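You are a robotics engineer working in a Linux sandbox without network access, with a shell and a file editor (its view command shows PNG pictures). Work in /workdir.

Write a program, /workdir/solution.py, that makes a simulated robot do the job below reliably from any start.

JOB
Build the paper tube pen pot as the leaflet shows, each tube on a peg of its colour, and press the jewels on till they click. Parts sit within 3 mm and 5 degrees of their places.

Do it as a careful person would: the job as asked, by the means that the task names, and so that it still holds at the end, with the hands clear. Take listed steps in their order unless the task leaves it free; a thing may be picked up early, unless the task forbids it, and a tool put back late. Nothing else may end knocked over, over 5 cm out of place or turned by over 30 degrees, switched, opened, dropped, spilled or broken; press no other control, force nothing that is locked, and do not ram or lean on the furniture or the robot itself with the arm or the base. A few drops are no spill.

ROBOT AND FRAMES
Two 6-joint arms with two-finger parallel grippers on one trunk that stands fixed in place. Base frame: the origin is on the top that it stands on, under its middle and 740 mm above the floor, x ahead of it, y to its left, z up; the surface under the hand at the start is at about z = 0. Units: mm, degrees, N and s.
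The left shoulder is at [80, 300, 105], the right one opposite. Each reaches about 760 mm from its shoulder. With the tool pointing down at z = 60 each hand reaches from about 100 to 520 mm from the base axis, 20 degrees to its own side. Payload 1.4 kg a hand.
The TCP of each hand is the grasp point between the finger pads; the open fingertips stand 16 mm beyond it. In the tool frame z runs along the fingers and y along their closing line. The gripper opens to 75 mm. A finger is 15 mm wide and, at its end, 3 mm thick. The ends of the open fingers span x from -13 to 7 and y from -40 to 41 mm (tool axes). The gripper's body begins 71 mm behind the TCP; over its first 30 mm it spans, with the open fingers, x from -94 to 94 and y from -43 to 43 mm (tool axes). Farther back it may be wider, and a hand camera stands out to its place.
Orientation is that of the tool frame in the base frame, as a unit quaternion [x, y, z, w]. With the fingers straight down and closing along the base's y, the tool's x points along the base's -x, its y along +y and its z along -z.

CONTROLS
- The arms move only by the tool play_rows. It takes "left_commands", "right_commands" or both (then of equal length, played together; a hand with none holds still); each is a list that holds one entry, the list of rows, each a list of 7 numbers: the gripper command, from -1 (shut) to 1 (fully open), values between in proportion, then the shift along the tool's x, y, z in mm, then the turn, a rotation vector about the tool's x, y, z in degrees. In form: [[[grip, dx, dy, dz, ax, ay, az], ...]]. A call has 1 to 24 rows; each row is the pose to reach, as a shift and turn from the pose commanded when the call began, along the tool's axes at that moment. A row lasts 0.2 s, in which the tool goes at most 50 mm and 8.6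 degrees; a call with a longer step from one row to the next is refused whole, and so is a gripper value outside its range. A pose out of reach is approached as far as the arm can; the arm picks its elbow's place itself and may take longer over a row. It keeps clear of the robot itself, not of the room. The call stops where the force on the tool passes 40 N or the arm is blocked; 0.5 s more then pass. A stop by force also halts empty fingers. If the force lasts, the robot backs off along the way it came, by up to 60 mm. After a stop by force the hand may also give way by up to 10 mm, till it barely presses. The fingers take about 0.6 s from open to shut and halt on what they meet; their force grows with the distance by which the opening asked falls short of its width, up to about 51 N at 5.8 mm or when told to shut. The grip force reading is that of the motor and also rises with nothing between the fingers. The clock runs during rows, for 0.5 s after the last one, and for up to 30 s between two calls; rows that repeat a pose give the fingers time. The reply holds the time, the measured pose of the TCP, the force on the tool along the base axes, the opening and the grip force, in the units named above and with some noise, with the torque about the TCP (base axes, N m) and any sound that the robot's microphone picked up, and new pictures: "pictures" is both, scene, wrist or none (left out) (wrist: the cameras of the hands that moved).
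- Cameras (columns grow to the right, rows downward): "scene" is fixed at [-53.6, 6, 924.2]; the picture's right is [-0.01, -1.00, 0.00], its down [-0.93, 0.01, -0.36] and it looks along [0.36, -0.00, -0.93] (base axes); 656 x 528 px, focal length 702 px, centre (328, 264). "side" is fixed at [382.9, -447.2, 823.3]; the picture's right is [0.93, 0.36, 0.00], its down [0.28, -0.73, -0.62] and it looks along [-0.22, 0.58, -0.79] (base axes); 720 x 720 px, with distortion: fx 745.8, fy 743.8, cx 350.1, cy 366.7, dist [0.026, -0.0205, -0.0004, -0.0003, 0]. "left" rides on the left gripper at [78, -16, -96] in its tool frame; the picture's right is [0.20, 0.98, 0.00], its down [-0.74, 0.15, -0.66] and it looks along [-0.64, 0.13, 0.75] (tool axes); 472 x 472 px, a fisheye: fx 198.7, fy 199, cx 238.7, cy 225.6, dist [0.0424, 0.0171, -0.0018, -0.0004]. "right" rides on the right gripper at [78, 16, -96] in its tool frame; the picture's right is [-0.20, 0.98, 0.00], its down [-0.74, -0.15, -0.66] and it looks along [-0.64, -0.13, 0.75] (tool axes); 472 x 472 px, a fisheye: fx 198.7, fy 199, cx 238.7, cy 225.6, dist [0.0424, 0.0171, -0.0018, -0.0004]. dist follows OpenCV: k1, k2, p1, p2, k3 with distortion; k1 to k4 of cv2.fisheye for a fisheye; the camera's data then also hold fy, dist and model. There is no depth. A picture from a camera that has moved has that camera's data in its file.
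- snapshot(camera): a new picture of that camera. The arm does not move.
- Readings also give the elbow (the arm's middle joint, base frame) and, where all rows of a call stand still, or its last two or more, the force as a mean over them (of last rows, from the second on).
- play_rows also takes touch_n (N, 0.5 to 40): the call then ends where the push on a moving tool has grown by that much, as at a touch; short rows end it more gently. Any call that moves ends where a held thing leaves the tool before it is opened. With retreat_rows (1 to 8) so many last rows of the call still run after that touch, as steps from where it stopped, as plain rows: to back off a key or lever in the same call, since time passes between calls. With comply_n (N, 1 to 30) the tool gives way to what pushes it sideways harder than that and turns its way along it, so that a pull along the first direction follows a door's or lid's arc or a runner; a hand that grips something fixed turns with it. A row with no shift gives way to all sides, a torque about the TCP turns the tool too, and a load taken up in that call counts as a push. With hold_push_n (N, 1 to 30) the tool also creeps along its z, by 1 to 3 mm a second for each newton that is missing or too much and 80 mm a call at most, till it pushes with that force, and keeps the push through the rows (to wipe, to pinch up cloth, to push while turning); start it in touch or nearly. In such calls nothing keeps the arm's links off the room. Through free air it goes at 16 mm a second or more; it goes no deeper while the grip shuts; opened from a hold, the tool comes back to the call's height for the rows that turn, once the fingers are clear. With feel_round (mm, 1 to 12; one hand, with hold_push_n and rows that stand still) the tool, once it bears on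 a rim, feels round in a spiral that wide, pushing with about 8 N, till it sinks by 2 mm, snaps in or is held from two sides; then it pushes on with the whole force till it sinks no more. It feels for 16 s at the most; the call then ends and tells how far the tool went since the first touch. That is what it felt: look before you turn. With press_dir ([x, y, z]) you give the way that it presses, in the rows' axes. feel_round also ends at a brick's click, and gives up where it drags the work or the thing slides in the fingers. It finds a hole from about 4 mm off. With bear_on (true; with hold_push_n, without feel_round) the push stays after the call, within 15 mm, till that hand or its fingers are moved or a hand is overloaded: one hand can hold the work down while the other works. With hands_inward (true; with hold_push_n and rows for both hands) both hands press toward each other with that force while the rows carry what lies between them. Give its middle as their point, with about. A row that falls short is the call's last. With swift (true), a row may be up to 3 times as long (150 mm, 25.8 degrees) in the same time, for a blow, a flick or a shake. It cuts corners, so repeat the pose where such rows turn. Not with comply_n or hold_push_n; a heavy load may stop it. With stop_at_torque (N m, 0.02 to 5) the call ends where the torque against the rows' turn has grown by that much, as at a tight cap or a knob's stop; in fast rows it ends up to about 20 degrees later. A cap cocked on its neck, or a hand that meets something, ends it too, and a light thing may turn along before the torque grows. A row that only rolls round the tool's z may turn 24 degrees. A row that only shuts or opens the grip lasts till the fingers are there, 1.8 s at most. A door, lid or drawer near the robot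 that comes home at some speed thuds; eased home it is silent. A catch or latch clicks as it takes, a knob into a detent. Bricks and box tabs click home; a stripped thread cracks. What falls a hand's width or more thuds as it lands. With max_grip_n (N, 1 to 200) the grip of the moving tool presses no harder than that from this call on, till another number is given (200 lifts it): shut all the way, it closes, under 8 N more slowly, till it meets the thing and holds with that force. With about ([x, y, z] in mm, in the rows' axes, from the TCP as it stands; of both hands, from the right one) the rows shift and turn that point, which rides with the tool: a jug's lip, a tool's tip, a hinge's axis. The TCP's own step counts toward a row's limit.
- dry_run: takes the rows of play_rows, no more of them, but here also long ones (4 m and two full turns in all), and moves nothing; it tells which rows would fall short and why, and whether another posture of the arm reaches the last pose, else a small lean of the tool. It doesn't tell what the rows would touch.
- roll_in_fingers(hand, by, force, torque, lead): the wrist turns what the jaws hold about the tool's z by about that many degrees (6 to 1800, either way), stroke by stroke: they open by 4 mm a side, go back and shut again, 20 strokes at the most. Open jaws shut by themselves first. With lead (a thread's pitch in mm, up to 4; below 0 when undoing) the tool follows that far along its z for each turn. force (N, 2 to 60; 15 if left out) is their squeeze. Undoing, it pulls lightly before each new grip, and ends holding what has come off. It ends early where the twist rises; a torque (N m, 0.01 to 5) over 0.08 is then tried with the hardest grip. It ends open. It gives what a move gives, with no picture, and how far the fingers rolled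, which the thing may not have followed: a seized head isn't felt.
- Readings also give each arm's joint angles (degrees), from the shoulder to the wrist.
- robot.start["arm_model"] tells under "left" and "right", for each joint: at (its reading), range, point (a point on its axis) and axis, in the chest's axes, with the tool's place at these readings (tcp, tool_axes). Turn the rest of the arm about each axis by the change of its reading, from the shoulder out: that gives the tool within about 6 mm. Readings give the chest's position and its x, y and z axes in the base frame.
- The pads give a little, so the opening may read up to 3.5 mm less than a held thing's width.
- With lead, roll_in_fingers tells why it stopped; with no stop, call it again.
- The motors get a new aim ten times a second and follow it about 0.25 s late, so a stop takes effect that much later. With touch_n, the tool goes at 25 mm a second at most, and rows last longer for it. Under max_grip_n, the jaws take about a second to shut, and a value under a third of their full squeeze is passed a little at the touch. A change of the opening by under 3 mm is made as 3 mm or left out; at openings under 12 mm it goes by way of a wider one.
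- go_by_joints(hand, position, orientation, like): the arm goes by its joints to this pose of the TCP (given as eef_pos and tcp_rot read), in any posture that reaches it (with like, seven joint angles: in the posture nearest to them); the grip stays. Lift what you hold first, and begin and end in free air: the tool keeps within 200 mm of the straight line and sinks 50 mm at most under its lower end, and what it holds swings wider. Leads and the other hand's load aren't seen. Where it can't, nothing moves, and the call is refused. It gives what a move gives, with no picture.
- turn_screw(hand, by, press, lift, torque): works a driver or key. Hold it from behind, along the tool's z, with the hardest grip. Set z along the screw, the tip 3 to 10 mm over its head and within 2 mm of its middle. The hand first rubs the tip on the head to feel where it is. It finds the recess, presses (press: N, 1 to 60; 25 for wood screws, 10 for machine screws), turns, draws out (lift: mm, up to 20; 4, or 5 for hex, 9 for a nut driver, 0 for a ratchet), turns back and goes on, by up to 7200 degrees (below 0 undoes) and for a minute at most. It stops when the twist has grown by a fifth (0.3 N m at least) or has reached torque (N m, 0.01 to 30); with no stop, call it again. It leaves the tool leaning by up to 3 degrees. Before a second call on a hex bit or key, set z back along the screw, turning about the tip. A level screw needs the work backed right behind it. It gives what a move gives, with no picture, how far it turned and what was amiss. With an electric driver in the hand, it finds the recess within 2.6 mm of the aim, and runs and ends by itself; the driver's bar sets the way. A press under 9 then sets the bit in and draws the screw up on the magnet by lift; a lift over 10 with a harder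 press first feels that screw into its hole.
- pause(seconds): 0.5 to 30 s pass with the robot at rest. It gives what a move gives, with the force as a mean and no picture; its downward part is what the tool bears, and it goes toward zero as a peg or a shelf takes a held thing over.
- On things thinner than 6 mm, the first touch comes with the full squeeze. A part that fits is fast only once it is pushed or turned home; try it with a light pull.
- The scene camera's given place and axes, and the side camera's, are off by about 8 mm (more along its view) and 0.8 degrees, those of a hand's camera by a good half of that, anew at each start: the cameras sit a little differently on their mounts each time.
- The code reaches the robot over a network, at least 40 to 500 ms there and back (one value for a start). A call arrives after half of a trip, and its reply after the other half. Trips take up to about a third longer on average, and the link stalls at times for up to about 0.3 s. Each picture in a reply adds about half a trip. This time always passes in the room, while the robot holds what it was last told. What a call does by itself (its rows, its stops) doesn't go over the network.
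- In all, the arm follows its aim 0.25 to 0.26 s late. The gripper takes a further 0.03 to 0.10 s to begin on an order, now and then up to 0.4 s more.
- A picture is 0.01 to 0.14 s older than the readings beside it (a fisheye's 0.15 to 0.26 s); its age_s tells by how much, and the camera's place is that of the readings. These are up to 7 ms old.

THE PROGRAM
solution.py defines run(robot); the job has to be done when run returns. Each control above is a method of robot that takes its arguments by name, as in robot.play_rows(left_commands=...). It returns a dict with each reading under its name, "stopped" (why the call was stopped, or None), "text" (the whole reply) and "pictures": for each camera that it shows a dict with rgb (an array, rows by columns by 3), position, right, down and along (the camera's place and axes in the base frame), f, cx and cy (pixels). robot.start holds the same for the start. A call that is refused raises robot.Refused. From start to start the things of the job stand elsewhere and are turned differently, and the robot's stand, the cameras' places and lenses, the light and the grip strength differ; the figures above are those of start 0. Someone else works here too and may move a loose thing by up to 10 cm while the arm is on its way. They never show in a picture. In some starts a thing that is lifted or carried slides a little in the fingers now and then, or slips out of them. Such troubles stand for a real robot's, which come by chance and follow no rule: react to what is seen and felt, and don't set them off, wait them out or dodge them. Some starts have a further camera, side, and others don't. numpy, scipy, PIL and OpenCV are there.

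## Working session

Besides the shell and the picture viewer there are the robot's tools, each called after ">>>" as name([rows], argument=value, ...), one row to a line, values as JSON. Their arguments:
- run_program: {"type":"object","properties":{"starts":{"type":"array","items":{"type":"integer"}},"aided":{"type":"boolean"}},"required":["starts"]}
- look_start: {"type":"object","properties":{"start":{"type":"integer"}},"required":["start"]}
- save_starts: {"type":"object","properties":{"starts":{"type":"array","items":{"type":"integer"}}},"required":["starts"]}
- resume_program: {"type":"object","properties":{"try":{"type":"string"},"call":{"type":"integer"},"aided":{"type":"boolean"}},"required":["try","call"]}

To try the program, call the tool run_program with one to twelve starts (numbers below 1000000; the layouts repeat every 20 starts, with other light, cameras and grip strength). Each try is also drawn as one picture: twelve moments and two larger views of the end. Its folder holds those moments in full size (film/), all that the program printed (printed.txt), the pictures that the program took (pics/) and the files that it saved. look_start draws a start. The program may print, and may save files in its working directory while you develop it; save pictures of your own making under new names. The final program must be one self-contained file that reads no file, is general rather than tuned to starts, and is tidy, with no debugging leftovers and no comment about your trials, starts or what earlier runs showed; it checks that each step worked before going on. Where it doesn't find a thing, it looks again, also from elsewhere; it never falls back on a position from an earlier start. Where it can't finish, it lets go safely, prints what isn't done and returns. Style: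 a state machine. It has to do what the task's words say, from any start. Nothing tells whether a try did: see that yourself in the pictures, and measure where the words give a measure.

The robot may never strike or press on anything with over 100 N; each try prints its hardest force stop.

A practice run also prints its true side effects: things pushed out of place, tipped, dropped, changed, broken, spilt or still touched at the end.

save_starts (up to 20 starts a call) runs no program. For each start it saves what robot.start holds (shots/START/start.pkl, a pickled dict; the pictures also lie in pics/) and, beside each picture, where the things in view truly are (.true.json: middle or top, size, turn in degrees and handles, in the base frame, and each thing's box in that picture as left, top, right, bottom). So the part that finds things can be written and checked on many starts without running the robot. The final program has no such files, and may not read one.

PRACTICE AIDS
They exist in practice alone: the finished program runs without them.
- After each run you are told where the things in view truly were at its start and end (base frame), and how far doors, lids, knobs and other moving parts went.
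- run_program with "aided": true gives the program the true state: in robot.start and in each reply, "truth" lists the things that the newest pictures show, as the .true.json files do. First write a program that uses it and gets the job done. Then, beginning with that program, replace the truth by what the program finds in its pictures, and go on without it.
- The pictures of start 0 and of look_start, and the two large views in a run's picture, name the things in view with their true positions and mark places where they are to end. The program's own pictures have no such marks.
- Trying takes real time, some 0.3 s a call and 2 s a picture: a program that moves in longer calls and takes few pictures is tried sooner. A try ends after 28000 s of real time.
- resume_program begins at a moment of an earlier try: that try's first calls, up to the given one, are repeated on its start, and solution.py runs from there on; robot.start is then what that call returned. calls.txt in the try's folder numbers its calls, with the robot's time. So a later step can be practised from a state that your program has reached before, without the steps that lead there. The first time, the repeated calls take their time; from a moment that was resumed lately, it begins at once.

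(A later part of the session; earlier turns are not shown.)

```bash
cd /workdir && cat p1_core.py p2_arm.py
```

```text
import copy

import cv2
import numpy as np
from scipy.ndimage import gaussian_filter
from scipy.optimize import least_squares
from scipy.spatial.transform import Rotation

# The kit, in mm, in the mat's frame: origin on the table under the pot's middle,
# u toward the leaflet, v to the left, z up.
MAT_Z = 8.0
MAT_U, MAT_V = (-80.0, 220.0), (-254.0, 254.0)
GRID_U, GRID_V, GRID = (-50.0, 200.0), (-215.0, 235.0), 50.0
BASE_HALF, BASE_Z = 60.0, 22.0
PEARLS, PEARL_Z = 57.4, 23.0
PEG_RING, PEG_Z, SLOT_Z = 41.0, 58.0, 52.0
TUBE_R, TUBE_BORE, TUBE_LEN = 9.8, 7.6, 90.0
RIM_R, RIM_HOLE, RIM_HIGH, RIM_COLLAR = 50.7, 27.0, 18.0, 8.0
STUD_RING, STUD_HIGH = 39.0, 5.0
CARD_HALF, CARD_THICK, CARD_LEN, CARD_CORNER = 25.0, 3.0, 120.0, 3.5
JEWEL_R, JEWEL_COLLAR, JEWEL_TABLE, JEWEL_HIGH = 8.8, 9.0, 4.5, 16.0
LEAFLET_U, LEAFLET_SLOPE = 238.0, 61.0
WALL_U, ELBOW_ROOM, ELBOW_BEND = 420.0, 520.0, 29.0
STIFFNESS = np.array([240.0, 330.0, 330.0, 45.0, 37.0, 17.0])  # N m per radian, joint by joint

COLOURS = ("gold", "black", "purple")
UP = np.array([0.0, 0.0, 1.0])
DOWN = np.diag([-1.0, 1.0, -1.0])

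# A finger's sections along the tool's z: (z, x of its flared edge, thickness).
FINGER = np.array([[-54, -92, 27], [-42, -75, 20], [-29, -54, 13], [-13, -32, 6.5], [-4, -21.5, 5], [16, -4.5, 2.5]])
FINGER_FRONT = 7.2
FINGERTIP = np.array([1.0, 0.0, 16.0])
PADS = np.array([[1, 0, 0, 0], [0, 1, 0, 0], [0, 0, 1, 9], [0, 0, 0, 1.0]])
# Outline of the open fingers as the left hand's camera sees it (tool axes).
FINGER_OUTLINE = np.array([
    [[7.5, -50.9, -29.7], [7.4, -44.1, -13.1], [6.7, -39.6, 14.5],
     [5.5, -37.5, 16.0], [-3.4, -37.1, 16.0], [-21.3, -37.2, -3.9]],
    [[-18.5, 37.6, 1.3], [-5.0, 37.6, 16.2], [5.4, 37.5, 16.0],
     [6.8, 39.4, 14.6], [7.8, 43.2, -13.0], [7.8, 49.5, -28.2]]])


class Trouble(Exception):
    """A step did not work."""


class BadGrip(Trouble):
    """The held part has to be set down and taken anew."""


# ---------------------------------------------------------------- geometry

def turn(vector):
    return Rotation.from_rotvec(np.asarray(vector, float), degrees=True).as_matrix()


def turn_of(matrix):
    return Rotation.from_matrix(matrix).as_rotvec(degrees=True)


def pose(place=(0, 0, 0), axes=np.eye(3)):
    """A 4 x 4 pose, or a stack of them."""
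    out = np.zeros(np.broadcast_shapes(np.shape(place)[:-1], np.shape(axes)[:-2]) + (4, 4))
    out[..., :3, :3], out[..., :3, 3], out[..., 3, 3] = axes, place, 1
    return out


def inverse(t):
    return np.linalg.inv(t)


def apply(t, points):
    place = t[:3, 3] if t.ndim == 2 else t[..., None, :3, 3]
    return np.asarray(points, float) @ np.swapaxes(t[..., :3, :3], -1, -2) + place


def shifted(t, by):
    return pose(t[..., :3, 3] + by, t[..., :3, :3])


def nudged(t, by):
    """Shift by[:3] and turn by[3:] about the pose's own origin, along the outer axes."""
    return pose(t[:3, 3] + by[..., :3], turn(by[..., 3:]) @ t[:3, :3])


def gap(a, b):
    """The nudge that takes pose a to pose b."""
    return np.r_[b[:3, 3] - a[:3, 3], turn_of(b[:3, :3] @ a[:3, :3].T)]


def tool_axes(heading, pitch):
    """Fingers down and leaning by pitch toward heading, closing level."""
    return turn(np.multiply.outer(heading, UP)) @ turn(np.multiply.outer(pitch, [0, -1, 0])) @ DOWN


def spun(angles):
    """Poses turned about z by these angles."""
    return pose(axes=turn(np.multiply.outer(angles, UP)))


def grid(*axes):
    return np.stack(np.meshgrid(*axes, indexing="ij"), -1).reshape(-1, len(axes)).astype(float)


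def nudges(**steps):
    """All combinations of the listed shifts (x, y, z) and turns (rx, ry, rz)."""
    return grid(*(steps.get(k, [0]) for k in ("x", "y", "z", "rx", "ry", "rz")))


def span(most, step):
    return np.arange(-most, most + step / 2, step)


def length(v):
    return np.linalg.norm(v, axis=-1)


def unit(v):
    return v / (np.linalg.norm(v, axis=-1, keepdims=True) + 1e-12)


def circle(radius, z=0.0, count=24, start=0.0):
    a = np.radians(start) + np.arange(count) * 2 * np.pi / count
    return np.stack([radius * np.cos(a), radius * np.sin(a), np.full(count, z)], -1)


def wrap(angle, period=360.0):
    return (angle + period / 2) % period - period / 2


# ---------------------------------------------------------------- cameras

def sample(image, pixels):
    pixels = np.asarray(pixels, np.float32)
    flat = pixels.reshape(-1, 2)
    padded = np.vstack([flat, np.zeros((1000 - len(flat) % 1000, 2), np.float32)])
    out = cv2.remap(image, padded.reshape(-1, 1000, 2), None, cv2.INTER_LINEAR)
    out = out.reshape((-1,) + image.shape[2:])[:len(flat)]
    return out.reshape(pixels.shape[:-1] + image.shape[2:])


class View:
    """A picture with its lens and the camera's pose."""

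    def __init__(self, picture):
        self.rgb = picture["rgb"].astype(np.float32)
        self.smooth = cv2.GaussianBlur(self.rgb, (0, 0), 0.6)
        self.logs = np.log(self.smooth + 12)
        axes = np.array([picture["right"], picture["down"], picture["along"]], float).T
        self.pose = pose(picture["position"], Rotation.from_matrix(axes).as_matrix())
        self.focal = np.array([picture["f"], picture.get("fy", picture["f"])])
        self.centre = np.array([picture["cx"], picture["cy"]])
        self.dist = np.r_[picture.get("dist", []), np.zeros(5)][:5]
        self.fisheye = picture.get("model") == "fisheye"
        self.tool, self.opening, self.sure = None, 0.0, True

    def at(self, new_pose):
        other = copy.copy(self)
        other.pose = new_pose
        return other

    @property
    def eye(self):
        return self.pose[:3, 3]

    def _bend(self, x, y):
        k, r2 = self.dist, x * x + y * y
        return (1 + r2 * (k[0] + r2 * (k[1] + r2 * k[4])),
                2 * k[2] * x * y + k[3] * (r2 + 2 * x * x),
                k[2] * (r2 + 2 * y * y) + 2 * k[3] * x * y)

    def _stretch(self, angle):
        k, a2 = self.dist, np.minimum(angle * angle, 2.5)
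        return 1 + a2 * (k[0] + a2 * (k[1] + a2 * (k[2] + a2 * k[3])))

    def project(self, points):
        v = (np.asarray(points, float) - self.eye) @ self.pose[:3, :3]
        if self.fisheye:
            r = np.hypot(v[..., 0], v[..., 1]) + 1e-9
            angle = np.arctan2(r, v[..., 2])
            flat = v[..., :2] * (angle * self._stretch(angle) / r)[..., None]
        else:
            x, y = v[..., 0] / v[..., 2], v[..., 1] / v[..., 2]
            gain, dx, dy = self._bend(x, y)
            flat = np.stack([x * gain + dx, y * gain + dy], -1)
        return flat * self.focal + self.centre

    def own_rays(self, pixels):
        flat = (np.asarray(pixels, float) - self.centre) / self.focal
        if self.fisheye:
            angle = r = np.hypot(flat[..., 0], flat[..., 1]) + 1e-9
            for _ in range(8):
                angle = r / self._stretch(angle)
            return np.concatenate([flat * (np.sin(angle) / r)[..., None], np.cos(angle)[..., None]], -1)
        x, y = flat[..., 0], flat[..., 1]
        for _ in range(6):
            gain, dx, dy = self._bend(x, y)
            x, y = (flat[..., 0] - dx) / gain, (flat[..., 1] - dy) / gain
        return unit(np.stack([x, y, np.ones_like(x)], -1))

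    def on_level(self, pixels, z):
        rays = self.own_rays(pixels) @ self.pose[:3, :3].T
        return self.eye + rays * ((z - self.eye[2]) / np.minimum(rays[..., 2], -1e-3))[..., None]

    def shows(self, pixels):
        size = np.array(self.rgb.shape[1::-1])
        inside = ((pixels > 2) & (pixels < size - 3)).all(-1)
        if self.fisheye:
            inside &= np.linalg.norm(pixels - self.centre, axis=-1) < 0.49 * size[0]
        return inside

    def colours(self, points):
        return sample(self.rgb, self.project(points))

    def hand_mask(self):
        """The pixels that the camera's own hand covers."""
        mask = np.zeros(self.rgb.shape[:2], np.uint8)
        if self.tool is not None:
            half = self.opening / 2
            shapes = [[[x, s * (half + y), z] for z, back, thick in pair for x in (back, FINGER_FRONT) for y in (0, thick)]
                      for pair in zip(FINGER[:-1], FINGER[1:]) for s in (1, -1)]
            for corners in shapes + [grid([-94, 8], np.linspace(-66, 66, 5), [-54, -75, -135])]:
                pixels = self.project(apply(self.tool, corners)).astype(np.int32)
                cv2.fillConvexPoly(mask, cv2.convexHull(pixels), 255)
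        return cv2.dilate(mask, np.ones((5, 5), np.uint8))


# ---------------------------------------------------------------- where a camera is, by the mat's grid

def is_mat_blue(c):
    r, g, b = c[..., 0], c[..., 1], c[..., 2]
    return (b > 1.25 * r + 4) & (g > 1.1 * r) & (b > 1.1 * g) & (g - r > 0.25 * (b - r))


def on_open_mat(p, margin=0.0):
    u, v = p[..., 0], p[..., 1]
    return ((u > MAT_U[0] + margin) & (u < MAT_U[1] - margin) & (np.abs(v) < MAT_V[1] - margin)
            & (np.maximum(np.abs(u), np.abs(v)) > BASE_HALF - 3))


class GridMarks:
    """The thin light lines on blue in one picture, as rays in the camera's axes."""

    def __init__(self, view):
        smooth = cv2.GaussianBlur(view.rgb, (0, 0), 0.8)
        light = np.log(cv2.GaussianBlur(view.rgb @ np.float32([0.6, 0.4, 0]), (0, 0), 1.0) + 12)
        d1, d2 = np.float32([[-0.5, 0, 0.5]]), np.float32([[1, -2, 1]])
        gx, gy, xx, yy = (cv2.filter2D(light, -1, k) for k in (d1, d1.T, d2, d2.T))
        xy = cv2.filter2D(gx, -1, d1.T)
        bend = (xx + yy) / 2 - np.hypot((xx - yy) / 2, xy)
        at = np.nonzero(bend < -0.02)
        angle = 0.5 * np.arctan2(-2 * xy[at], (yy - xx)[at])
        normal = np.stack([np.cos(angle), np.sin(angle)], -1)
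        step = -((gx[at] * normal[:, 0] + gy[at] * normal[:, 1]) / bend[at])[:, None] * normal
        pixels = np.stack(at[::-1], -1) + step
        a, b, mid = (sample(smooth, pixels + s * normal) for s in (2.7, -2.7, 0))
        good = ((np.abs(step).max(1) < 0.55) & is_mat_blue(a) & is_mat_blue(b)
                & (mid[:, 0] > np.maximum(a[:, 0], b[:, 0]) + 3)
                & (np.abs(np.log((a[:, 2] + 5) / (b[:, 2] + 5))) < 0.2))
        pixels, normal = pixels[good], normal[good]
        self.count = len(pixels)
        self.rays = np.array([view.own_rays(pixels + s) for s in (0, 0.5 * normal, normal[:, ::-1] * [0.5, -0.5])])
        blue = cv2.erode(is_mat_blue(smooth).astype(np.uint8), np.ones((3, 3), np.uint8))
        self.blue = view.own_rays(np.argwhere(blue[::6, ::6])[:, ::-1] * 6.0)

    @staticmethod
    def hits(places, axes, rays):
        v = rays @ np.swapaxes(axes, 1, 2)
        return v * ((MAT_Z - places[:, 2:3]) / np.minimum(v[..., 2], -0.01))[..., None]

    def settle(self, places, axes, scales, count=None):
        """Pull several guesses of the camera's pose onto the grid; rate each."""
        rays = self.rays[:, np.linspace(0, self.count - 1, min(count or self.count, self.count)).astype(int)]
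        prior = np.diag([15.0 ** -2] * 3 + [5.0 ** -2] * 3)
        x = np.zeros((len(places), 6))
        for scale in scales:
            p, r = places + x[:, :3], turn(x[:, 3:]) @ axes
            v, across, along = (self.hits(p, r, k) for k in rays)
            across, along, spot = 2 * (across - v), 2 * (along - v), p[:, None] + v
            runs_u = np.abs(along[..., 0]) > np.abs(along[..., 1])
            value, step_a, step_b, reach = (np.where(runs_u, k[..., 1], k[..., 0]) for k in (spot, across, along, v))
            first, last = (np.where(runs_u, GRID_V[i], GRID_U[i]) for i in (0, 1))
            line = np.clip(first + np.round((value - first) / GRID) * GRID, first, last)
            per_pixel = np.hypot(step_a, step_b) + 1e-6
            miss = (value - line) / per_pixel
            slope = np.stack([~runs_u, runs_u, -reach / v[..., 2]], -1)
            jac = np.concatenate([slope, np.radians(np.cross(v, slope))], -1) / per_pixel[..., None]
            usable = on_open_mat(spot, 13) & (np.abs(step_b) < 0.45 * np.hypot(along[..., 0], along[..., 1]))
            weighted = np.swapaxes(jac * (4 * usable / (1 + (miss / scale) ** 2) ** 2)[..., None], 1, 2)
            info = weighted @ jac + prior
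            x = x - np.linalg.solve(info, weighted @ miss[..., None] + (x @ prior)[..., None])[..., 0]
        p, r = places + x[:, :3], turn(x[:, 3:]) @ axes
        return p, r, (usable & (np.abs(miss) < 0.8)).mean(1), info

    def blue_share(self, places, axes):
        return on_open_mat(places[:, None] + self.hits(places, axes, self.blue), -4).mean(1)

    def best(self, places, axes, handicap=None, least=0.55):
        """(pose, covariance) of the guess that fits best, or None."""
        if self.count < 80:
            return None
        p, r, share, _ = self.settle(places, axes, (6, 6, 4, 3, 2, 1.2, 0.8), 250)
        k = np.argmax(share + self.blue_share(p, r) - (handicap(p, r) if handicap else 0))
        p, r, share, info = self.settle(p[k:k + 1], r[k:k + 1], (1.5, 1, 0.7, 0.6, 0.6))
        if share[0] < least or share[0] * self.count < 70:
            return None
        return pose(p[0], r[0]), np.linalg.inv(info[0])


def find_mat(view):
    """The mat's pose in the base frame and the fixed camera's pose over the mat; None if it isn't seen."""
    marks = GridMarks(view)
    if marks.count < 150:
        return None
    spots = view.eye + marks.hits(view.eye[None], view.pose[None, :3, :3], marks.rays[0])[0]
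    turns = turn(np.arange(0, 360, 0.5)[:, None] * UP)
    waves = np.array([np.exp(2j * np.pi * (spots @ r)[:, :2] / GRID).sum(0) for r in turns])
    guesses = []
    for k in np.abs(waves[:180]).sum(1).argmax() + np.arange(0, 720, 180):
        zero = np.angle(waves[k]) * GRID / (2 * np.pi) - [GRID_U[0], GRID_V[0]]
        cells = np.round((np.median(spots @ turns[k], 0)[:2] - zero) / GRID) + grid(span(5, 1), span(5, 1))
        guesses += [pose(turns[k] @ [u, v, 0], turns[k]) for u, v in zero + GRID * cells]
    eyes = np.array([inverse(g) @ view.pose for g in guesses])
    eyes = eyes[np.argsort(-marks.blue_share(eyes[:, :3, 3], eyes[:, :3, :3]))[:12]]
    found = marks.best(eyes[:, :3, 3], eyes[:, :3, :3], least=0.4)
    if found is None:
        return None
    mat = view.pose @ inverse(found[0])
    level = turn([0, 0, np.degrees(np.arctan2(mat[1, 0], mat[0, 0]))])
    return pose((view.eye - level @ found[0][:3, 3]) * [1, 1, 0], level), found[0]


def locate(view, pivot, wide):
    """The camera's true pose near view.pose, which is mostly wrong by a turn about pivot."""
    angles = np.array([-6, -3, 0, 3, 6.0]) if wide else np.array([-1.5, 0, 1.5])
    turns = turn(grid(angles, angles, angles))
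    places, axes = pivot + turns @ (view.eye - pivot), turns @ view.pose[:3, :3]
    own_pivot = apply(inverse(view.pose), pivot)
    marks = GridMarks(view)

    def handicap(p, r):
        return (np.linalg.norm(p + r @ own_pivot - pivot, axis=1) / (250.0 if wide else 60.0)) ** 2

    found = marks.best(places, axes, handicap)
    if found is not None and wide:
        steps = np.array([[u, v, 0] for u in (0, -GRID, GRID) for v in (0, -GRID, GRID)])
        found = marks.best(found[0][:3, 3] + steps, np.tile(found[0][:3, :3], (9, 1, 1)), handicap)
    return found


def fit_mount(view, mirror):
    """The hand camera's true pose on the tool, from the open fingers' outline in view."""
    spots, runs = [], []
    for finger in FINGER_OUTLINE * [1, mirror, 1]:
        for a, b in zip(finger[:-1], finger[1:]):
            count = int(np.clip(np.linalg.norm(b - a) / 1.5, 3, 10))
            spots.append(a + (np.arange(count)[:, None] + 0.5) / count * (b - a))
            runs.append(np.tile(unit(b - a), (count, 1)))
    spots, runs = np.vstack(spots), np.vstack(runs)
    normal = mirror * unit(view.project(spots + 0.1 * runs) - view.project(spots))[:, ::-1] * [1, -1]
    light = cv2.GaussianBlur(view.rgb.max(2), (0, 0), 0.6)
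    logs = np.log(light + 10)
    wide = np.arange(-12, 12.1, 1.0)
    tries = grid(wide, wide, np.arange(-15, 15.1, 3)) @ view.pose[:3, :3].T
    pixels = view.project(spots[None] - tries[:, None])
    rating = np.clip(sample(logs, pixels + 1.5 * normal) - sample(logs, pixels - 1.5 * normal), -0.3, 0.5).mean(1)
    x = np.r_[tries[np.argmax(rating)], 0, 0, 0]
    steps = np.arange(-2.5, 2.51, 0.25)
    for _ in range(3):
        pixels = view.at(nudged(view.pose, x)).project(spots)
        profile = sample(light, pixels[:, None] + steps[:, None] * normal[:, None])
        rise = np.maximum(np.diff(profile, axis=1), 0) ** 2
        edge = pixels + ((rise * (steps[1:] - 0.125)).sum(1) / (rise.sum(1) + 1e-6))[:, None] * normal
        weight = np.clip((profile[:, -1] - profile[:, 0]) / 25, 0, 1)

        def misses(y):
            off = ((view.at(nudged(view.pose, y)).project(spots) - edge) * normal).sum(1)
            return np.r_[weight * off / 0.3, y[:3] / 20, y[3:] / 0.2]

        x = least_squares(misses, x, loss="cauchy").x
    return nudged(view.pose, x), rating.max()


# ---------------------------------------------------------------- arms

class Chain:
    """An arm's links, from the robot's arm model, in the base frame."""

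    def __init__(self, model, chest):
        used = [i for i, (low, high) in enumerate(model["range"]) if high > low]
        self.range = np.array(model["range"], float)[used]
        self.range[2, 0] = max(self.range[2, 0], ELBOW_BEND)
        self.at = np.array(model["at"], float)[used]
        self.points = np.array(model["point"], float)[used] + chest
        self.axes = unit(np.array(model["axis"], float)[used])
        self.tool = pose(np.array(model["tcp"]) + chest,
                         Rotation.from_matrix(np.array(model["tool_axes"]).T).as_matrix())
        self.square = np.array([0, 0, 90, 90, 90, 0.0])
        tool, p, a = self.forward(self.square)
        self.foot = p[0]
        self.signs = np.sign([a[0, 2], a[1, 1], a[2, 1], a[3, 1], a[4, 0], a[5, 2]])
        wrist = np.array([p[5, 0], p[5, 1], p[4, 2]])
        self.wrist = apply(inverse(tool), wrist)
        self.shoulder, self.upper, self.fore, self.neck = (
            complex(d[0], d[2]) for d in (p[1] - p[0], p[2] - p[1], p[3] - p[2], wrist - p[3]))

    def forward(self, joints):
        """Tool pose, and a point and the axis of each joint."""
        t, points, axes = np.eye(4), [], []
        for point, axis, angle in zip(self.points, self.axes, joints - self.at):
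            points.append(apply(t, point))
            axes.append(t[:3, :3] @ axis)
            r = cv2.Rodrigues(axis * np.radians(angle))[0]
            t = t @ pose(point - r @ point, r)
        return t @ self.tool, np.array(points), np.array(axes)

    def solve(self, tools):
        """For tool poses: the joint angles (the elbow straight if too far), and the points that the arm's links run through."""
        wrist = tools[:, :3, 3] + tools[:, :3, :3] @ self.wrist
        d = wrist - self.foot
        swing = np.arctan2(d[:, 1], d[:, 0])
        own = turn(np.degrees(-swing)[:, None] * UP) @ tools[:, :3, :3] @ DOWN
        pitch = np.arctan2(own[:, 0, 2], own[:, 2, 2])
        lean = -np.arcsin(np.clip(own[:, 1, 2], -1, 1))
        roll = np.arctan2(own[:, 1, 0], own[:, 1, 1])
        end = np.hypot(d[:, 0], d[:, 1]) + 1j * d[:, 2] - self.neck * np.exp(-1j * pitch)
        span = end - self.shoulder
        cosine = (abs(span) ** 2 + abs(self.upper) ** 2 - abs(self.fore) ** 2) / (2 * abs(span) * abs(self.upper))
        upper = abs(self.upper) * np.exp(1j * (np.angle(span) + np.arccos(np.clip(cosine, -1, 1))))
        first, second = -np.angle(upper / self.upper), -np.angle((span - upper) / self.fore)
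        turns = np.stack([swing, first, second - first, pitch - second, lean, roll], -1)
        joints = self.square + self.signs * np.degrees(turns)
        centre = np.hypot(d[:, 0], d[:, 1]) + 1j * d[:, 2]
        flat = np.stack([0 * end - 40j, 0 * end + self.shoulder, self.shoulder + upper, end, centre,
                         centre + 60 * np.exp(-1j * pitch)], 1)
        return joints, self.foot + np.stack([flat.real * np.cos(swing)[:, None], flat.real * np.sin(swing)[:, None],
                                             flat.imag], -1)

    def give(self, tool):
        """How far the soft joints' aim has to lie beyond this pose for each newton that the tool presses down."""
        _, points, axes = self.forward(self.solve(tool[None])[0][0])
        levers = np.cross(axes, tool[:3, 3] - points)
        angles = -levers[:, 2] / 1000 / STIFFNESS
        return np.r_[angles @ levers, np.degrees(angles @ axes)]

    def room(self, joints):
        """Degrees to the nearest joint limit."""
        return np.minimum(joints - self.range[:, 0], self.range[:, 1] - joints).min(-1)


class Drift:
    """How the tool's true pose departs from the read one, learnt from the hand's pictures.

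    It has shares for each joint, for sag, for the hand on its wrist and the arm on its stand, and a local one.
    """

    SPREAD = np.r_[[1.5] * 6, [0.4] * 3, [2.0] * 3, [2.0] * 3, [10.0] * 3, [0.8] * 3]
    LOCAL = np.diag([0.8 ** 2] * 3 + [0.15 ** 2] * 3)
    PLAY = np.diag([0.5 ** 2] * 3 + [0.1 ** 2] * 3)
    GUESS = np.diag([1.5 ** 2] * 3 + [0.4 ** 2] * 3)
    MIDDLE = np.array([280.0, 0, 0])

    def __init__(self, chain):
        self.chain, self.seen, self.weights = chain, [], None
        self.stand = self.hand = np.eye(4)

    def _terms(self, read):
        joints = self.chain.solve(read[None])[0][0]
        _, points, axes = self.chain.forward(joints)
        place, r, eye, none = read[:3, 3], read[:3, :3], np.eye(3), np.zeros((3, 3))
        by_joint = np.hstack([np.radians(np.cross(axes, place - points)), axes])
        sag = by_joint[1:4] * np.linalg.norm((place - points[1:4])[:, :2], axis=1)[:, None] / 200
        columns = np.vstack([by_joint, sag, np.hstack([r.T, none]), np.hstack([none, r.T]), np.hstack([eye, none]),
                             np.hstack([np.radians(np.cross(eye, place - self.MIDDLE)), eye])])
        return columns.T * self.SPREAD, joints

    def _link(self, terms, joints):
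        near = np.exp(-(((joints[:, None] - self.joints[None]) / 18.0) ** 2).sum(-1) / 2)
        return terms @ self.terms.T + np.kron(near, self.LOCAL)

    def learn(self, read, true, doubt):
        self.seen = self.seen[-39:] + [(*self._terms(read), gap(read, true), doubt + self.PLAY)]
        self.terms = np.vstack([s[0] for s in self.seen])
        self.joints = np.array([s[1] for s in self.seen])
        link = self._link(self.terms, self.joints)
        for i, s in enumerate(self.seen):
            link[6 * i:6 * i + 6, 6 * i:6 * i + 6] += s[3]
        self.weights = np.linalg.solve(link, np.concatenate([s[2] for s in self.seen]))
        shares = self.SPREAD * (self.weights @ self.terms)
        self.hand = nudged(np.eye(4), shares[9:15])
        self.stand = nudged(pose(self.MIDDLE), shares[15:]) @ pose(-self.MIDDLE)

    def error(self, read):
        if self.weights is None:
            return np.zeros(6)
        terms, joints = self._terms(read)
        return self._link(terms, joints[None]) @ self.weights

    def true_of(self, read):
        return nudged(read, self.error(read))

    def read_of(self, true):
        read = true
        for _ in range(3):
            read = nudged(true, -self.error(read))
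        return read


class Arm:
    """One arm, moved by true tool poses in the mat's frame."""

    def __init__(self, robot, name, mat):
        self.robot, self.name, self.mat = robot, name, mat
        self.side = 1 if name == "left" else -1
        self.chain = Chain(robot.start["arm_model"][name], np.array(robot.start["chest position"]))
        self.drift = Drift(self.chain)
        self.foot = apply(inverse(mat), self.chain.foot)
        self.ahead = -np.degrees(np.arctan2(mat[1, 0], mat[0, 0]))
        self.reply, self.unseen, self.clicked = robot.start, None, False
        self.grip = 1.0
        self.given_mount = self.mount = inverse(self.read) @ View(robot.start["pictures"][name]).pose
        self.tool = inverse(mat) @ self.read

    def reading(self, what):
        return self.reply[f"{self.name}_{what}"]

    @property
    def read(self):
        return pose(self.reading("eef_pos"), Rotation.from_quat(self.reading("tcp_rot")).as_matrix())

    @property
    def opening(self):
        return self.reading("opening")

    @property
    def shut(self):
        return self.grip <= -1

    def posture(self, tools):
        """For true tool poses: degrees to the nearest joint limit, the roll, and the links' points."""
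        frame = inverse(self.drift.stand) @ self.mat
        joints, links = self.chain.solve(np.vstack([frame @ np.vstack([tools, [self.tool]]) @ inverse(self.drift.hand),
                                                    [self.read]]))
        joints = joints[:-2] + np.clip(joints[-1] - joints[-2], -7, 7)
        return self.chain.room(joints), joints[:, 5], apply(inverse(frame), links[:-2])

    def play(self, goals, opening=None, speed=35.0, rest=1, look=True, slack=9.0, **options):
        """Run through goals (poses as read); returns why it ended early, if it did."""
        if opening is not None:
            self.grip = float(np.clip(opening / 37.5 - 1, -1, 1))
        stations, last = [], self.read
        for goal in goals:
            d = gap(last, goal)
            count = int(max(1, np.ceil(length(d[:3]) / speed), np.ceil(length(d[3:]) / 7)))
            stations += [nudged(last, d * k / count) for k in range(1, count + 1)]
            last = goal
        stations += [last] * rest
        why, command = None, self.read
        while stations and not why:
            now, stations = stations[:24], stations[24:]
            steps = inverse(command) @ np.array(now)
            rows = [[self.grip, *map(float, t[:3, 3]), *map(float, turn_of(t[:3, :3]))] for t in steps]
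            self.reply = self.robot.play_rows(**{f"{self.name}_commands": [rows]}, **options,
                                              pictures="wrist" if look and not stations else "none")
            self.unseen = self.reply.get("pictures", {}).get(self.name)
            command, why = now[-1], self.reply["stopped"]
            self.clicked |= any(sound in str(self.reply.get("heard")) for sound in ("snap", "click"))
            if not why and length(gap(command, self.read)[:3]) > slack:
                why = "the arm fell short"
        self.tool = inverse(self.mat) @ self.drift.true_of(self.read)
        return why

    def go(self, tools, **options):
        """Move through true poses, beginning from where the tool is now known to be."""
        odd = gap(self.drift.read_of(self.mat @ self.tool), self.read)
        fades = [np.exp(-length(t[:3, 3] - self.tool[:3, 3]) / 60) for t in tools]
        return self.play([nudged(self.drift.read_of(self.mat @ t), odd * k) for t, k in zip(tools, fades)], **options)

    def picture(self):
        """The picture that came with the last move, or a new one."""
        picture, self.unseen = self.unseen, None
        return View(picture or self.robot.snapshot(camera=self.name)["pictures"][self.name])

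    def calibrate(self, views):
        """Find the camera's place on the tool in pictures of the open fingers."""
        mean = views[0].at(self.given_mount)
        mean.rgb = np.mean([v.rgb for v in views], 0)
        mount, rating = fit_mount(mean, self.side)
        if rating > 0.25:
            self.mount = mount
        return rating > 0.25

    def posed(self, view, wide):
        """A picture of the hand's camera, posed by the mat's grid, which also corrects self.tool."""
        read = view.pose @ inverse(self.given_mount)
        tool = guess = inverse(self.mat) @ self.drift.true_of(read)
        trained = len(self.drift.seen) > 2
        found = locate(view.at(guess @ self.mount), guess[:3, 3], wide or not trained)
        if found is not None:
            tool = found[0] @ inverse(self.mount)
            lever = np.eye(6)
            lever[:3, 3:] = np.radians(np.cross(np.eye(3), tool[:3, 3] - found[0][:3, 3])).T
            carry = np.kron(np.eye(2), self.mat[:3, :3]) @ lever
            doubt = 2 * carry @ found[1] @ carry.T
            if trained and length(gap(guess, tool)[:3]) > (25 if wide else 7):
                tool, found = guess, None
            else:
                self.drift.learn(read, self.mat @ tool, doubt)
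                trust = np.linalg.solve(2 * lever @ found[1] @ lever.T + Drift.GUESS, gap(guess, tool))
                tool = nudged(guess, Drift.GUESS @ trust) if trained else tool
        self.tool = tool
        view = view.at(tool @ self.mount)
        view.tool, view.opening, view.sure = tool, self.opening, found is not None
        return view

    def see(self):
        """A posed picture; if it doesn't agree with the readings, the arm rests and looks again."""
        view = self.posed(self.picture(), wide=False)
        if not view.sure:
            self.play([], rest=3)
            view = self.posed(self.picture(), wide=True)
        return view
```

```bash
cd /workdir && cat p3_parts.py p4_space.py p6_job.py
```

```text
# ---------------------------------------------------------------- parts (own frame: origin under the middle, z up)

def hoop(radius, z, count, facing=None, eye=None):
    """Points and directions along a level circle; facing +1 or -1 keeps the half toward or away from the eye."""
    points = circle(radius, z, count)
    both = np.stack([points, np.cross(UP, points) / radius], 1)
    return both if facing is None else both[facing * points[:, :2] @ unit(eye[:2]) > 0.15 * radius]


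def stretch(a, b, count):
    a, b = np.asarray(a, float), np.asarray(b, float)
    return np.stack([a + (np.arange(count)[:, None] + 0.5) / count * (b - a), np.tile(unit(b - a), (count, 1))], 1)


def flanks(radius, low, high, count, eye):
    """The two sides of an upright cylinder's outline."""
    far = length(eye[:2])
    if far < 1.3 * radius:
        return np.zeros((0, 2, 3))
    angles = np.arctan2(eye[1], eye[0]) + np.array([1, -1]) * np.arccos(radius / far)
    feet = radius * np.stack([np.cos(angles), np.sin(angles), 0 * angles], -1)
    return np.vstack([stretch(p + low * UP, p + high * UP, count) for p in feet])


def with_radius(points, radius):
    return np.c_[points, np.full(len(points), radius)]


def post(a, b, radius, top):
    return [*a[:2], *b[:2], radius, top]


def grips(pitches, spot, depth, heading=0.0):
    """Tool poses at these pitches, the pads centred on spot and their lowest corner depth below it."""
    pitches = np.asarray(pitches, float)
    tip = np.stack([0.5 * depth * (np.tan(np.radians(pitches)) - np.tan(np.radians(41 - pitches))), 0 * pitches,
                    5.5 * np.abs(np.sin(np.radians(pitches))) - depth], -1)
    axes = tool_axes(0 * pitches, pitches)
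    return pose(spot) @ spun(heading) @ pose(tip - axes @ FINGERTIP, axes)


STUDS = circle(STUD_RING, RIM_HIGH, 4, 45)


class Part:
    """A piece of the kit, and how it is handled.

    grips: tool poses that hold it; pitch: the best of their pitches, and the departure from it that costs 1;
    turns: angles about its axis that change nothing; width: between the pads; opening, squeeze: of the fingers;
    lift, drop: heights of the straight way up from its stand and down to its place;
    free: which shifts and turns a hand's picture tells where it stands;
    play, slides: how it may stir and how it may slide in the fingers; regrip: whether a slide calls for a new grip;
    misfits: how it may miss its place; leaning, narrow: the grips and the opening that get it out of a tight place;
    ends: the ways up in which it can stand.
    """

    ridge, regrip, pitch, ends = False, False, (20.0, 25.0), np.eye(4)[None]
    free, play = np.array([1, 1, 0, 0, 0, 0]), np.array([0.7, 0.5, 0.7, 0.6, 1, 0.5])
    slides = nudges(x=span(9, 1.5), z=np.arange(-4.5, 13, 1.5), ry=span(24, 1.5))
    misfits = nudges(z=np.arange(-2, 30.0))

    def __init__(self, place, colour=None):
        self.pose, self.colour, self.placed = place, colour, False

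    @property
    def spot(self):
        return self.pose[:3, 3]

    @property
    def middle(self):
        return apply(self.pose, self.high / 2 * UP)

    @property
    def tilt(self):
        return np.degrees(np.arccos(np.clip(self.pose[2, 2], -1, 1)))

    @property
    def fallen(self):
        return self.tilt > 12

    def tight_grips(self):
        return spun(np.arange(0, 360, 7.5))[:, None] @ self.leaning

    def posts(self):
        return [post(p, p, r, p[2] + r) for p, r in zip(apply(self.pose, self.balls[:, :3]), self.balls[:, 3])]


class Base(Part):
    name, ridge, free = "base", True, np.array([1, 1, 0, 0, 0, 1])

    def outline(self, eye):
        corners = circle(PEARLS * 2 ** 0.5, PEARL_Z - MAT_Z, 4, 45)
        return np.vstack([stretch(a, b, 47) for a, b in zip(corners, np.roll(corners, 1, 0))])

    def pegs(self):
        return apply(self.pose, circle(PEG_RING, BASE_Z - MAT_Z, 12, 15))

    def posts(self):
        corners = apply(self.pose, circle(30 * 2 ** 0.5, 0, 4, 45))
        stops = apply(self.pose @ spun(np.arange(0, 360, 90.0)), [[63.5, -14, 0], [63.5, 14, 0]])
        return ([post(a, b, 31, BASE_Z) for a, b in zip(corners, np.roll(corners, 1, 0))]
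                + [post(a, b, 5.5, BASE_Z - 3) for a, b in stops]
                + [post(p, p, 7, PEG_Z) for p in self.pegs()]
                + [post(*apply(self.pose, [[0, -20, 0], [0, 20, 0]]), 7, SLOT_Z)])


class Tube(Part):
    name, width, opening, squeeze, high = "tube", 2 * TUBE_R, 36.0, 12.0, TUBE_LEN
    grips = grips([14, 22, 30, 38, 46, 6], [0, 0, TUBE_LEN - 8], 8.5)
    leaning, narrow, ends = grips, 30.0, np.array([np.eye(4), pose(TUBE_LEN * UP, DOWN)])
    turns, lift, drop = np.arange(0, 360, 15.0), (0, 20, 55, 102), (20, 45, 100)
    balls = np.vstack([with_radius(grid([0], [0], np.linspace(TUBE_R, TUBE_LEN - TUBE_R, 9)), TUBE_R),
                       with_radius(circle(TUBE_R - 2, 2, 8), 2)])

    @property
    def free(self):
        return np.array([1, 1, 1, 1, 1, 0]) if self.tilt > 3 else Part.free

    def tight_grips(self):
        if not self.fallen:
            return super().tight_grips()
        heading = np.degrees(np.arctan2(self.pose[1, 2], self.pose[0, 2]))
        spots = apply(self.pose, grid([0], [0], np.linspace(13, TUBE_LEN - 13, 5)))
        tools = np.vstack([grips(span(36, 6), spot, 6.5, heading + side) for spot in spots for side in (0, 180)])
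        return inverse(self.pose) @ tools[None]

    def outline(self, eye):
        top = [hoop(TUBE_R, TUBE_LEN, 24), hoop(TUBE_BORE, TUBE_LEN, 20)] if eye[2] > TUBE_LEN else [
            hoop(TUBE_R, TUBE_LEN, 40, 1, eye)]
        foot = [hoop(TUBE_R, 0, 40, 1, eye)] if eye[2] > 0 else [hoop(TUBE_R, 0, 24), hoop(TUBE_BORE, 0, 20)]
        return np.vstack(top + foot + [flanks(TUBE_R, 2, TUBE_LEN - 2, 24, eye)])

    def posts(self):
        a, b = apply(self.pose, [[0, 0, 0], [0, 0, TUBE_LEN]])
        return [post(a, b, TUBE_R, max(a[2], b[2]) + TUBE_R * np.sin(np.radians(self.tilt)))]


class Rim(Part):
    name, width, opening, squeeze, high = "rim", 26.5, 44.0, 40.0, RIM_HIGH + STUD_HIGH
    grips = np.vstack([spun(a) @ grips([14, 22, 30, 38, 6], [39.5, 0, RIM_HIGH], 14.0, h)
                       for a in (0.0, 30.0, 60.0) for h in (90.0, -90.0)])
    leaning, narrow = grips[:10], 37.0
    turns, lift, drop = np.arange(0, 360, 90.0), (0, 14, 40, 80, 128), (0, 15, 36)
    free, play = np.array([1, 1, 0.5, 0, 0, 0]), np.array([1, 0.5, 1, 3, 3, 3])
    slides = nudges(x=span(6, 2), z=span(6, 2), rx=span(20, 2.5), ry=span(15, 3))
    misfits = nudges(x=span(6, 2), y=span(6, 2), z=np.arange(0, 9, 2), rx=span(4, 4), ry=span(4, 4))
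    balls = np.vstack([with_radius(circle(RIM_R - 3, RIM_HIGH - 4, 36), 6), with_radius(circle(29, 3, 24), 3)])

    def outline(self, eye):
        return np.vstack([hoop(RIM_R, RIM_HIGH, 72), hoop(RIM_HOLE, RIM_HIGH, 60)])

    def studs(self):
        return apply(self.pose, STUDS)

    def posts(self):
        ring = apply(self.pose, circle(40, RIM_HIGH, 16))
        return [post(a, b, 12.5, max(a[2], b[2])) for a, b in zip(ring, np.roll(ring, 1, 0))]


class Divider(Part):
    name, width, opening, squeeze, high = "divider", CARD_THICK, 22.0, 40.0, CARD_LEN
    grips = grips([22, 30, 38, 46, 54, 14], [0, 0, CARD_LEN - 9], 9.0, 90.0)
    turns, lift, drop = np.array([0, 180.0]), (0, 30, 55), (0, 30, 70, 110)
    regrip, free = True, np.array([1, 0, 0, 0, 0, 1])
    misfits = nudges(y=span(6, 1), z=np.arange(-4, 34.0), rx=span(7, 1))
    balls = with_radius(grid([0], np.linspace(-22, 22, 6), np.linspace(3, CARD_LEN - 3, 12)), 3)

    def outline(self, eye):
        front, y, top = np.sign(eye[0]) * CARD_THICK / 2, CARD_HALF, CARD_LEN
        sides = [stretch([x, s * y, 4], [x, s * y, top - 4], 30)
                 for s in (1, -1) for x in [-front if s * eye[1] > y else front]]
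        ends = [stretch([x, 4 - y, z], [x, y - 4, z], 16) for x, z in ((-front, top), (front, 0))]
        near = np.sign(eye[1]) * y
        corners = [stretch([-0.6, near, z], [0.6, near, z], count) for z, count in ((top, 12), (CARD_CORNER, 8))
                   if abs(eye[1]) > 3 * abs(eye[0])]
        return np.vstack(sides + ends + corners)

    def posts(self):
        if self.tilt > 20:
            return super().posts()
        ends = apply(self.pose, grid([0], [-CARD_HALF + 1, CARD_HALF - 1], [CARD_LEN]))
        return [post(*ends, 2, ends[:, 2].max())]


class Jewel(Part):
    name, width, opening, squeeze, high = "jewel", 2 * JEWEL_R, 29.0, 45.0, JEWEL_HIGH
    leaning = np.vstack([pose([0, -a / 10, 7 + abs(a) / 5], turn([a, 0, 0])) @ grips([14, 22, 30, 38, 46], [0, 0, 0], 5.0)
                         for a in (0, 7, -7, 12, -12)])
    narrow = 25.5
    grips = grips([14, 22, 30, 38, 6], [0, 0, 7], 5.0)
    turns, lift, drop = np.arange(0, 360, 15.0), (0, 14, 40, 80, 130), (0, 14, 30)
    regrip, pitch, misfits = True, (13.0, 9.0), nudges(z=span(2, 1))
    balls = np.vstack([[0, 0, 8, 8.5], with_radius(circle(JEWEL_R - 3, 3, 8), 3)])

    def outline(self, eye):
        return np.vstack([hoop(JEWEL_R, 0, 36, 1, eye), flanks(JEWEL_R, 0, JEWEL_COLLAR, 4, eye),
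                          hoop(JEWEL_R - 0.7, JEWEL_COLLAR, 30, 1, eye), hoop(JEWEL_TABLE, JEWEL_HIGH, 20, -1, eye)])

    def posts(self):
        middle = apply(self.pose, [0, 0, 8])
        return [post(middle, middle, JEWEL_R + 0.5, middle[2] + 8)]


class Crown(Part):
    """The rim together with the jewels on these of its studs."""

    free = np.array([1, 1, 0.5, 0, 0, 1])

    def __init__(self, rim, seats):
        super().__init__(rim.pose)
        self.pieces = [(rim, np.zeros(3))] + [(Jewel(None), STUDS[seat]) for seat in seats]

    def outline(self, eye):
        return np.vstack([piece.outline(eye - spot) + [spot, 0 * spot] for piece, spot in self.pieces])


# ---------------------------------------------------------------- free space

def finger_at(z):
    return np.interp(z, FINGER[:, 0], FINGER[:, 1]), np.interp(z, FINGER[:, 0], FINGER[:, 2])


def hand_balls(opening, camera):
    """The hand as balls (x, y, z, radius) in the tool's frame: finely, and in a few big ones."""
    fine = []
    for z in (16, 11, 6, 1, -4, -10, -16, -23, -30, -38, -46, -54, -64):
        back, thick = finger_at(z)
        xs = np.linspace(back, FINGER_FRONT, int((FINGER_FRONT - back) / (5.0 if z > -12 else 9.0)) + 2)
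        faces = [s * (opening / 2 + t) for s in (1, -1) for t in (0, thick)]
        fine.append(grid(xs, faces, [z], [np.clip(-z / 12, 0, 3)]))
    fine.append(grid(np.linspace(-85, -1, 8), np.linspace(-34, 34, 7), [-75], [10]))
    wide = max(43.0, opening / 2 + 28) - 14
    big = np.array([[-43, 0, -100, 42], [-43, 0, -135, 40], [*camera + [5, 0, -3], 25]]
                   + [[*k * camera + (1 - k) * np.array([-12, 0, -125]), 12] for k in (0.2, 0.4, 0.6, 0.8)])
    coarse = [grid([-78, -8], [-wide, 0, wide], [-62], [22]), grid([-6], [-opening / 2, opening / 2], [0], [18])]
    return np.vstack(fine + [big]), np.vstack(coarse + [big])


def link_balls(links):
    """An arm as balls, from its links' points: foot and upper arm (8), then forearm and wrist."""
    foot, shoulder, elbow, end, wrist, knuckle = np.moveaxis(links, -2, 0)
    balls = [(foot, 46)] + [(shoulder + k * (elbow - shoulder), r)
                            for k, r in zip(np.linspace(0, 1, 7), (46, 40, 38, 38, 38, 46, 52))]
    balls += [(elbow + k * (end - elbow), 48) for k in np.linspace(0.2, 1, 5)] + [(wrist, 45), (knuckle, 42)]
    return np.stack([np.concatenate([p, np.full(p.shape[:-1] + (1,), r)], -1) for p, r in balls], -2)


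def carried(tools, balls):
    places = apply(tools, balls[:, :3])
    return np.concatenate([places, np.broadcast_to(balls[:, 3:], places.shape[:-1] + (1,))], -1)


def between(a, b):
    """The least gap between two sets of balls, for each of a stack of them."""
    a, b = a[..., :, None, :], b[..., None, :, :]
    return (length(a[..., :3] - b[..., :3]) - a[..., 3] - b[..., 3]).min((-1, -2))


def post_gaps(points, posts):
    """The distance to the nearest post. A post stands on a stretch: (u, v, u, v, radius, top)."""
    points = points.astype(np.float32)
    out = np.full(points.shape[:-1], 99.0, np.float32)
    for u0, v0, u1, v1, radius, top in np.float32(posts):
        near = ((points[..., 2] < top + 70) & (np.abs(points[..., 0] - (u0 + u1) / 2) < abs(u1 - u0) / 2 + radius + 70)
                & (np.abs(points[..., 1] - (v0 + v1) / 2) < abs(v1 - v0) / 2 + radius + 70))
        u, v, z = (points[near] - np.float32([u0, v0, top])).T
        k = np.clip((u * (u1 - u0) + v * (v1 - v0)) / ((u1 - u0) ** 2 + (v1 - v0) ** 2 + 1e-6), 0, 1)
        aside = np.hypot(u - k * (u1 - u0), v - k * (v1 - v0)) - radius
        out[near] = np.minimum(out[near], np.hypot(np.maximum(aside, 0), np.maximum(z, 0))
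                               + np.minimum(np.maximum(aside, z), 0))
    return out


class Space:
    """What one arm has to keep clear of, with what it holds."""

    def __init__(self, arm, other, posts, opening, load=None):
        self.arm, self.posts, self.leeway = arm, posts, 0.0
        self.fine, self.coarse = hand_balls(opening, arm.mount[:3, 3])
        self.load = np.zeros((0, 4)) if load is None else load
        self.trunk = inverse(arm.mat)[:2, 3]
        self.sideways = max(ELBOW_ROOM, abs(arm.foot[1]) + 95)
        self.other = np.vstack([link_balls(other.posture(other.tool[None])[2][0]),
                                carried(other.tool, hand_balls(other.opening, other.mount[:3, 3])[1])])

    def clearance(self, tools, least_room=-10.0):
        """The least gap in mm for each tool pose, less a margin to the robot itself; and the joints' room."""
        room, _, links = self.arm.posture(tools)
        out = np.full(len(tools), -99.0)
        fit = room > least_room
        if fit.any():
            tools, links = tools[fit], link_balls(links[fit])
            hand = carried(tools, np.vstack([self.coarse, self.load[::3]]))
            balls = np.concatenate([carried(tools, np.vstack([self.fine, self.load])), links[:, 4:]], 1)
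            slope = np.radians(LEAFLET_SLOPE)
            leaflet = (LEAFLET_U - balls[..., 0]) * np.sin(slope) + balls[..., 2] * np.cos(slope)
            things = np.minimum.reduce([post_gaps(balls[..., :3], self.posts), leaflet, WALL_U - balls[..., 0],
                                        balls[..., 2] - MAT_Z + 3, self.sideways - np.abs(balls[..., 1])])
            whole = np.concatenate([hand, links[:, 3:]], 1)
            trunk = post_gaps(whole[..., :3], [[*self.trunk, *self.trunk, r, top] for r, top in ((52, 115), (24, 900))])
            body = np.minimum.reduce([between(hand, links[:, :8]), between(whole, self.other) - 12,
                                      (trunk - whole[..., 3]).min(1) - 6])
            out[fit] = np.minimum((things - balls[..., 3]).min(1), body - 6)
        return out, room

    def cost(self, tools, margin):
        """How ill each pose suits the arm and its camera; infinite if it is out of reach or nearer than margin."""
        gaps, room = self.clearance(tools, 0.0)
        roll = self.arm.posture(tools)[1]
        eyes = tools @ self.arm.mount
        rays = unit(grid(np.linspace(-1.2, 1.2, 7), [-1.6, -1.0, -0.6, -0.3], [1]))
        floor = eyes[:, None, :3, 3] + GridMarks.hits(eyes[:, :3, 3], eyes[:, :3, :3], rays)
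        blind = np.maximum(0.4 - on_open_mat(floor, 10).mean(1), 0)
        cost = (np.clip(1 - (gaps - margin) / 10, 0, 1) ** 2 * 3 + np.clip(1 - room / 12, 0, 1) ** 2 * 3
                + (roll / 90) ** 2 + 8 * blind)
        return np.where(np.minimum(gaps - margin, room - 2.5) >= -self.leeway, cost, np.inf)

    def _polar(self, tool, order="ZYX"):
        d = tool[:3, 3] - self.arm.foot * [1, 1, 0]
        swing = self.arm.ahead + wrap(np.degrees(np.arctan2(d[1], d[0])) - self.arm.ahead)
        own = Rotation.from_matrix(turn(-swing * UP) @ tool[:3, :3] @ DOWN).as_euler(order, degrees=True)
        return np.r_[swing, np.hypot(d[0], d[1]), d[2], own[[order.index(k) for k in "ZYX"]]]

    def tools_at(self, polar, order="ZYX"):
        """Tool poses from (swing, reach, height, heading off the swing, minus pitch, lean), turned in this order."""
        own = Rotation.from_euler(order, polar[:, [3 + "ZYX".index(k) for k in order]], degrees=True).as_matrix()
        return shifted(spun(polar[:, 0]) @ pose(polar[:, [1, 1, 2]] * [1, 0, 1], own @ DOWN), self.arm.foot * [1, 1, 0])

    def _leg(self, a, b, step, order):
        size = np.abs(b - a) * [np.radians(max(a[1], b[1])), 1, 1, 2.2, 2.2, 2.2]
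        count = int(max(length(size[:3]), length(size[3:])) / step) + 1
        return self.tools_at(a + np.arange(1, count + 1)[:, None] / count * (b - a), order)

    def _ways(self, goal):
        """Ways to goal, the plainest first: those that keep a held part upright, and those that suit the wrist's joints."""
        ends = {order: (self._polar(self.arm.tool, order), self._polar(goal, order)) for order in ("ZYX", "YXZ")}
        for order, (start, end) in ends.items():
            yield [start, end], order
            for rise, pitch in grid([0, 15, 30, 50, 75, 105], [0, 12, 24]):
                top = max(start[2], end[2]) + rise
                yield [start] + [np.r_[c[:2], top, c[3], c[4] - pitch, c[5]] for c in (start, end)] + [end], order
        chance = np.random.default_rng(0)
        for spread in np.linspace(0.4, 1.6, 300):
            jolts = chance.normal(size=(3, 6)) * [8, 35, 35, 20, 10, 0] * spread + [0, 0, 25, 0, -8, 0]
            for order, (start, end) in ends.items():
                yield [start, start + jolts[0] * 0.6, (start + end) / 2 + jolts[1], end + jolts[2] * 0.6, end], order

    def route(self, goal, margin=8.0):
        """Tool poses that lead clear of everything from where the tool is to goal."""
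        gaps, rooms = self.clearance(np.array([self.arm.tool, goal]))
        if rooms[1] < 0:
            raise Trouble("that place is out of reach")
        tight, cramped = np.minimum(gaps - 1, margin), min(rooms.min() - 0.5, 2)
        for way, order in self._ways(goal):
            for i, (a, b) in enumerate(zip(way[:-1], way[1:])):
                tools = self._leg(a, b, 9.0, order)
                need = np.full(len(tools), margin)
                for k, leg in ((0, 0), (1, len(way) - 2)):
                    if i == leg:
                        off = length(tools[:, :3, 3] - (self.arm.tool, goal)[k][:3, 3])
                        need = np.minimum(need, tight[k] + 0.4 * np.maximum(off - 30, 0))
                gaps, rooms = self.clearance(tools)
                if (gaps < need).any() or rooms.min() < cramped:
                    break
            else:
                legs = [self._leg(a, b, 30.0, order) for a, b in zip(way[:-1], way[1:]) if np.abs(a - b).max() > 0.1]
                return [t for leg in legs for t in (*leg, leg[-1])]
        raise Trouble("there is no free way")


# ---------------------------------------------------------------- the job

class Cell:
    """The two arms and what is known of the kit."""

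    def __init__(self, robot):
        self.robot, self.arms, self.fixed = robot, [], {}
        self.base, self.parts, self.fixtures = None, [], []
        self.chance = np.random.default_rng(0)

    def other(self, arm):
        return self.arms[arm is self.arms[0]]

    def some(self, kind):
        return [part for part in self.parts if isinstance(part, kind)]

    def posts(self, skip=()):
        if self.base is None:
            return [post([u, -200], [u, 200], 60, MAT_Z + CARD_LEN) for u in (-10, 100)]
        return self.fixtures + [p for part in [self.base] + self.parts if part not in skip for p in part.posts()]

    def space(self, arm, opening=None, skip=(), load=None):
        return Space(arm, self.other(arm), self.posts(skip), arm.opening if opening is None else opening, load)

    def snapshot(self, camera):
        return View(self.robot.snapshot(camera=camera)["pictures"][camera])

    def overview(self):
        """New pictures of those fixed cameras that are near enough to tell the parts."""
        views = []
        for camera, place in self.fixed.items():
            if length(place[:3, 3]) < 1450:
                view = self.snapshot(camera).at(place)
                found = GridMarks(view).best(view.eye[None], view.pose[None, :3, :3], least=0.4)
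                views.append(view if found is None else view.at(found[0]))
        return views

    def travel(self, arm, goal, space=None, margin=8.0, **options):
        why = arm.go((space or self.space(arm)).route(goal, margin), slack=15.0, **options)
        if why:
            raise Trouble(f"the {arm.name} arm was stopped on its way: {why}")

    def visit(self, arm, tools, costs, margin, **options):
        """Go to the best of these poses that a free way leads to; returns whether there was one."""
        space = self.space(arm)
        for k in np.argsort(costs)[:16:3]:
            if np.isfinite(costs[k]):
                try:
                    route = space.route(tools[k], margin)
                except Trouble:
                    continue
                why = arm.go(route, slack=25.0, **options)
                if why:
                    raise Trouble(f"the {arm.name} arm was stopped on its way: {why}")
                return True
        return False

    def peer(self, arm, spot, margin=12.0, shun=(), **options):
        """Take the hand's camera over spot, on another side than in the views to shun; returns whether it got there."""
        picks = grid([0, -40, 40], [0, -40, 40], np.arange(0, 360, 20), [12, 22, 34])
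        tools = pose(np.c_[picks[:, :2] + spot[:2], np.full(len(picks), 200)], tool_axes(picks[:, 2], picks[:, 3]))
        costs = self.space(arm).cost(tools, margin + 5) + length(picks[:, :2]) / 40 + picks[:, 3] / 30
        for view in shun:
            costs += 8 * np.exp(-(length((tools @ arm.mount)[:, :2, 3] - view.eye[:2]) / 90) ** 2)
        return self.visit(arm, tools, costs, margin, **options)

    def park(self, arm):
        """Take the arm as far from the work as it can go."""
        space = self.space(arm)
        picks = grid(arm.ahead + arm.side * np.arange(-120, 46, 15), [210, 250, 290], [215, 260], [0], [-20, -32], [0])
        tools = space.tools_at(picks)
        costs = space.cost(tools, 15.0) / 10 - length(tools[:, :2, 3] - [30, 0]) / 50 + picks[:, 1] / 60
        if not (costs[length(tools[:, :3, 3] - arm.tool[:3, 3]) < 30] < costs.min() + 0.3).any():
            self.visit(arm, tools, costs, 12.0, look=False)

    def look_over(self, arm, take, vary):
        """Go over the arm's half of the mat; returns the pictures that take() gives on the way."""
        spots = np.array([[140, 140], [0, 170], [20, 30], [150, 20]]) * [1, arm.side] + self.chance.uniform(-vary, vary, (4, 2))
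        return [take() for spot in spots if self.peer(arm, spot, 20.0, opening=75)]

    def calibrate(self, arm, vary):
        views = self.look_over(arm, arm.picture, vary)
        if not views or not arm.calibrate(views):
            raise Trouble(f"the {arm.name} camera doesn't see its fingers")
        for view in views:
            arm.posed(view, wide=True)
        return [arm.posed(view, wide=True) for view in views]
```

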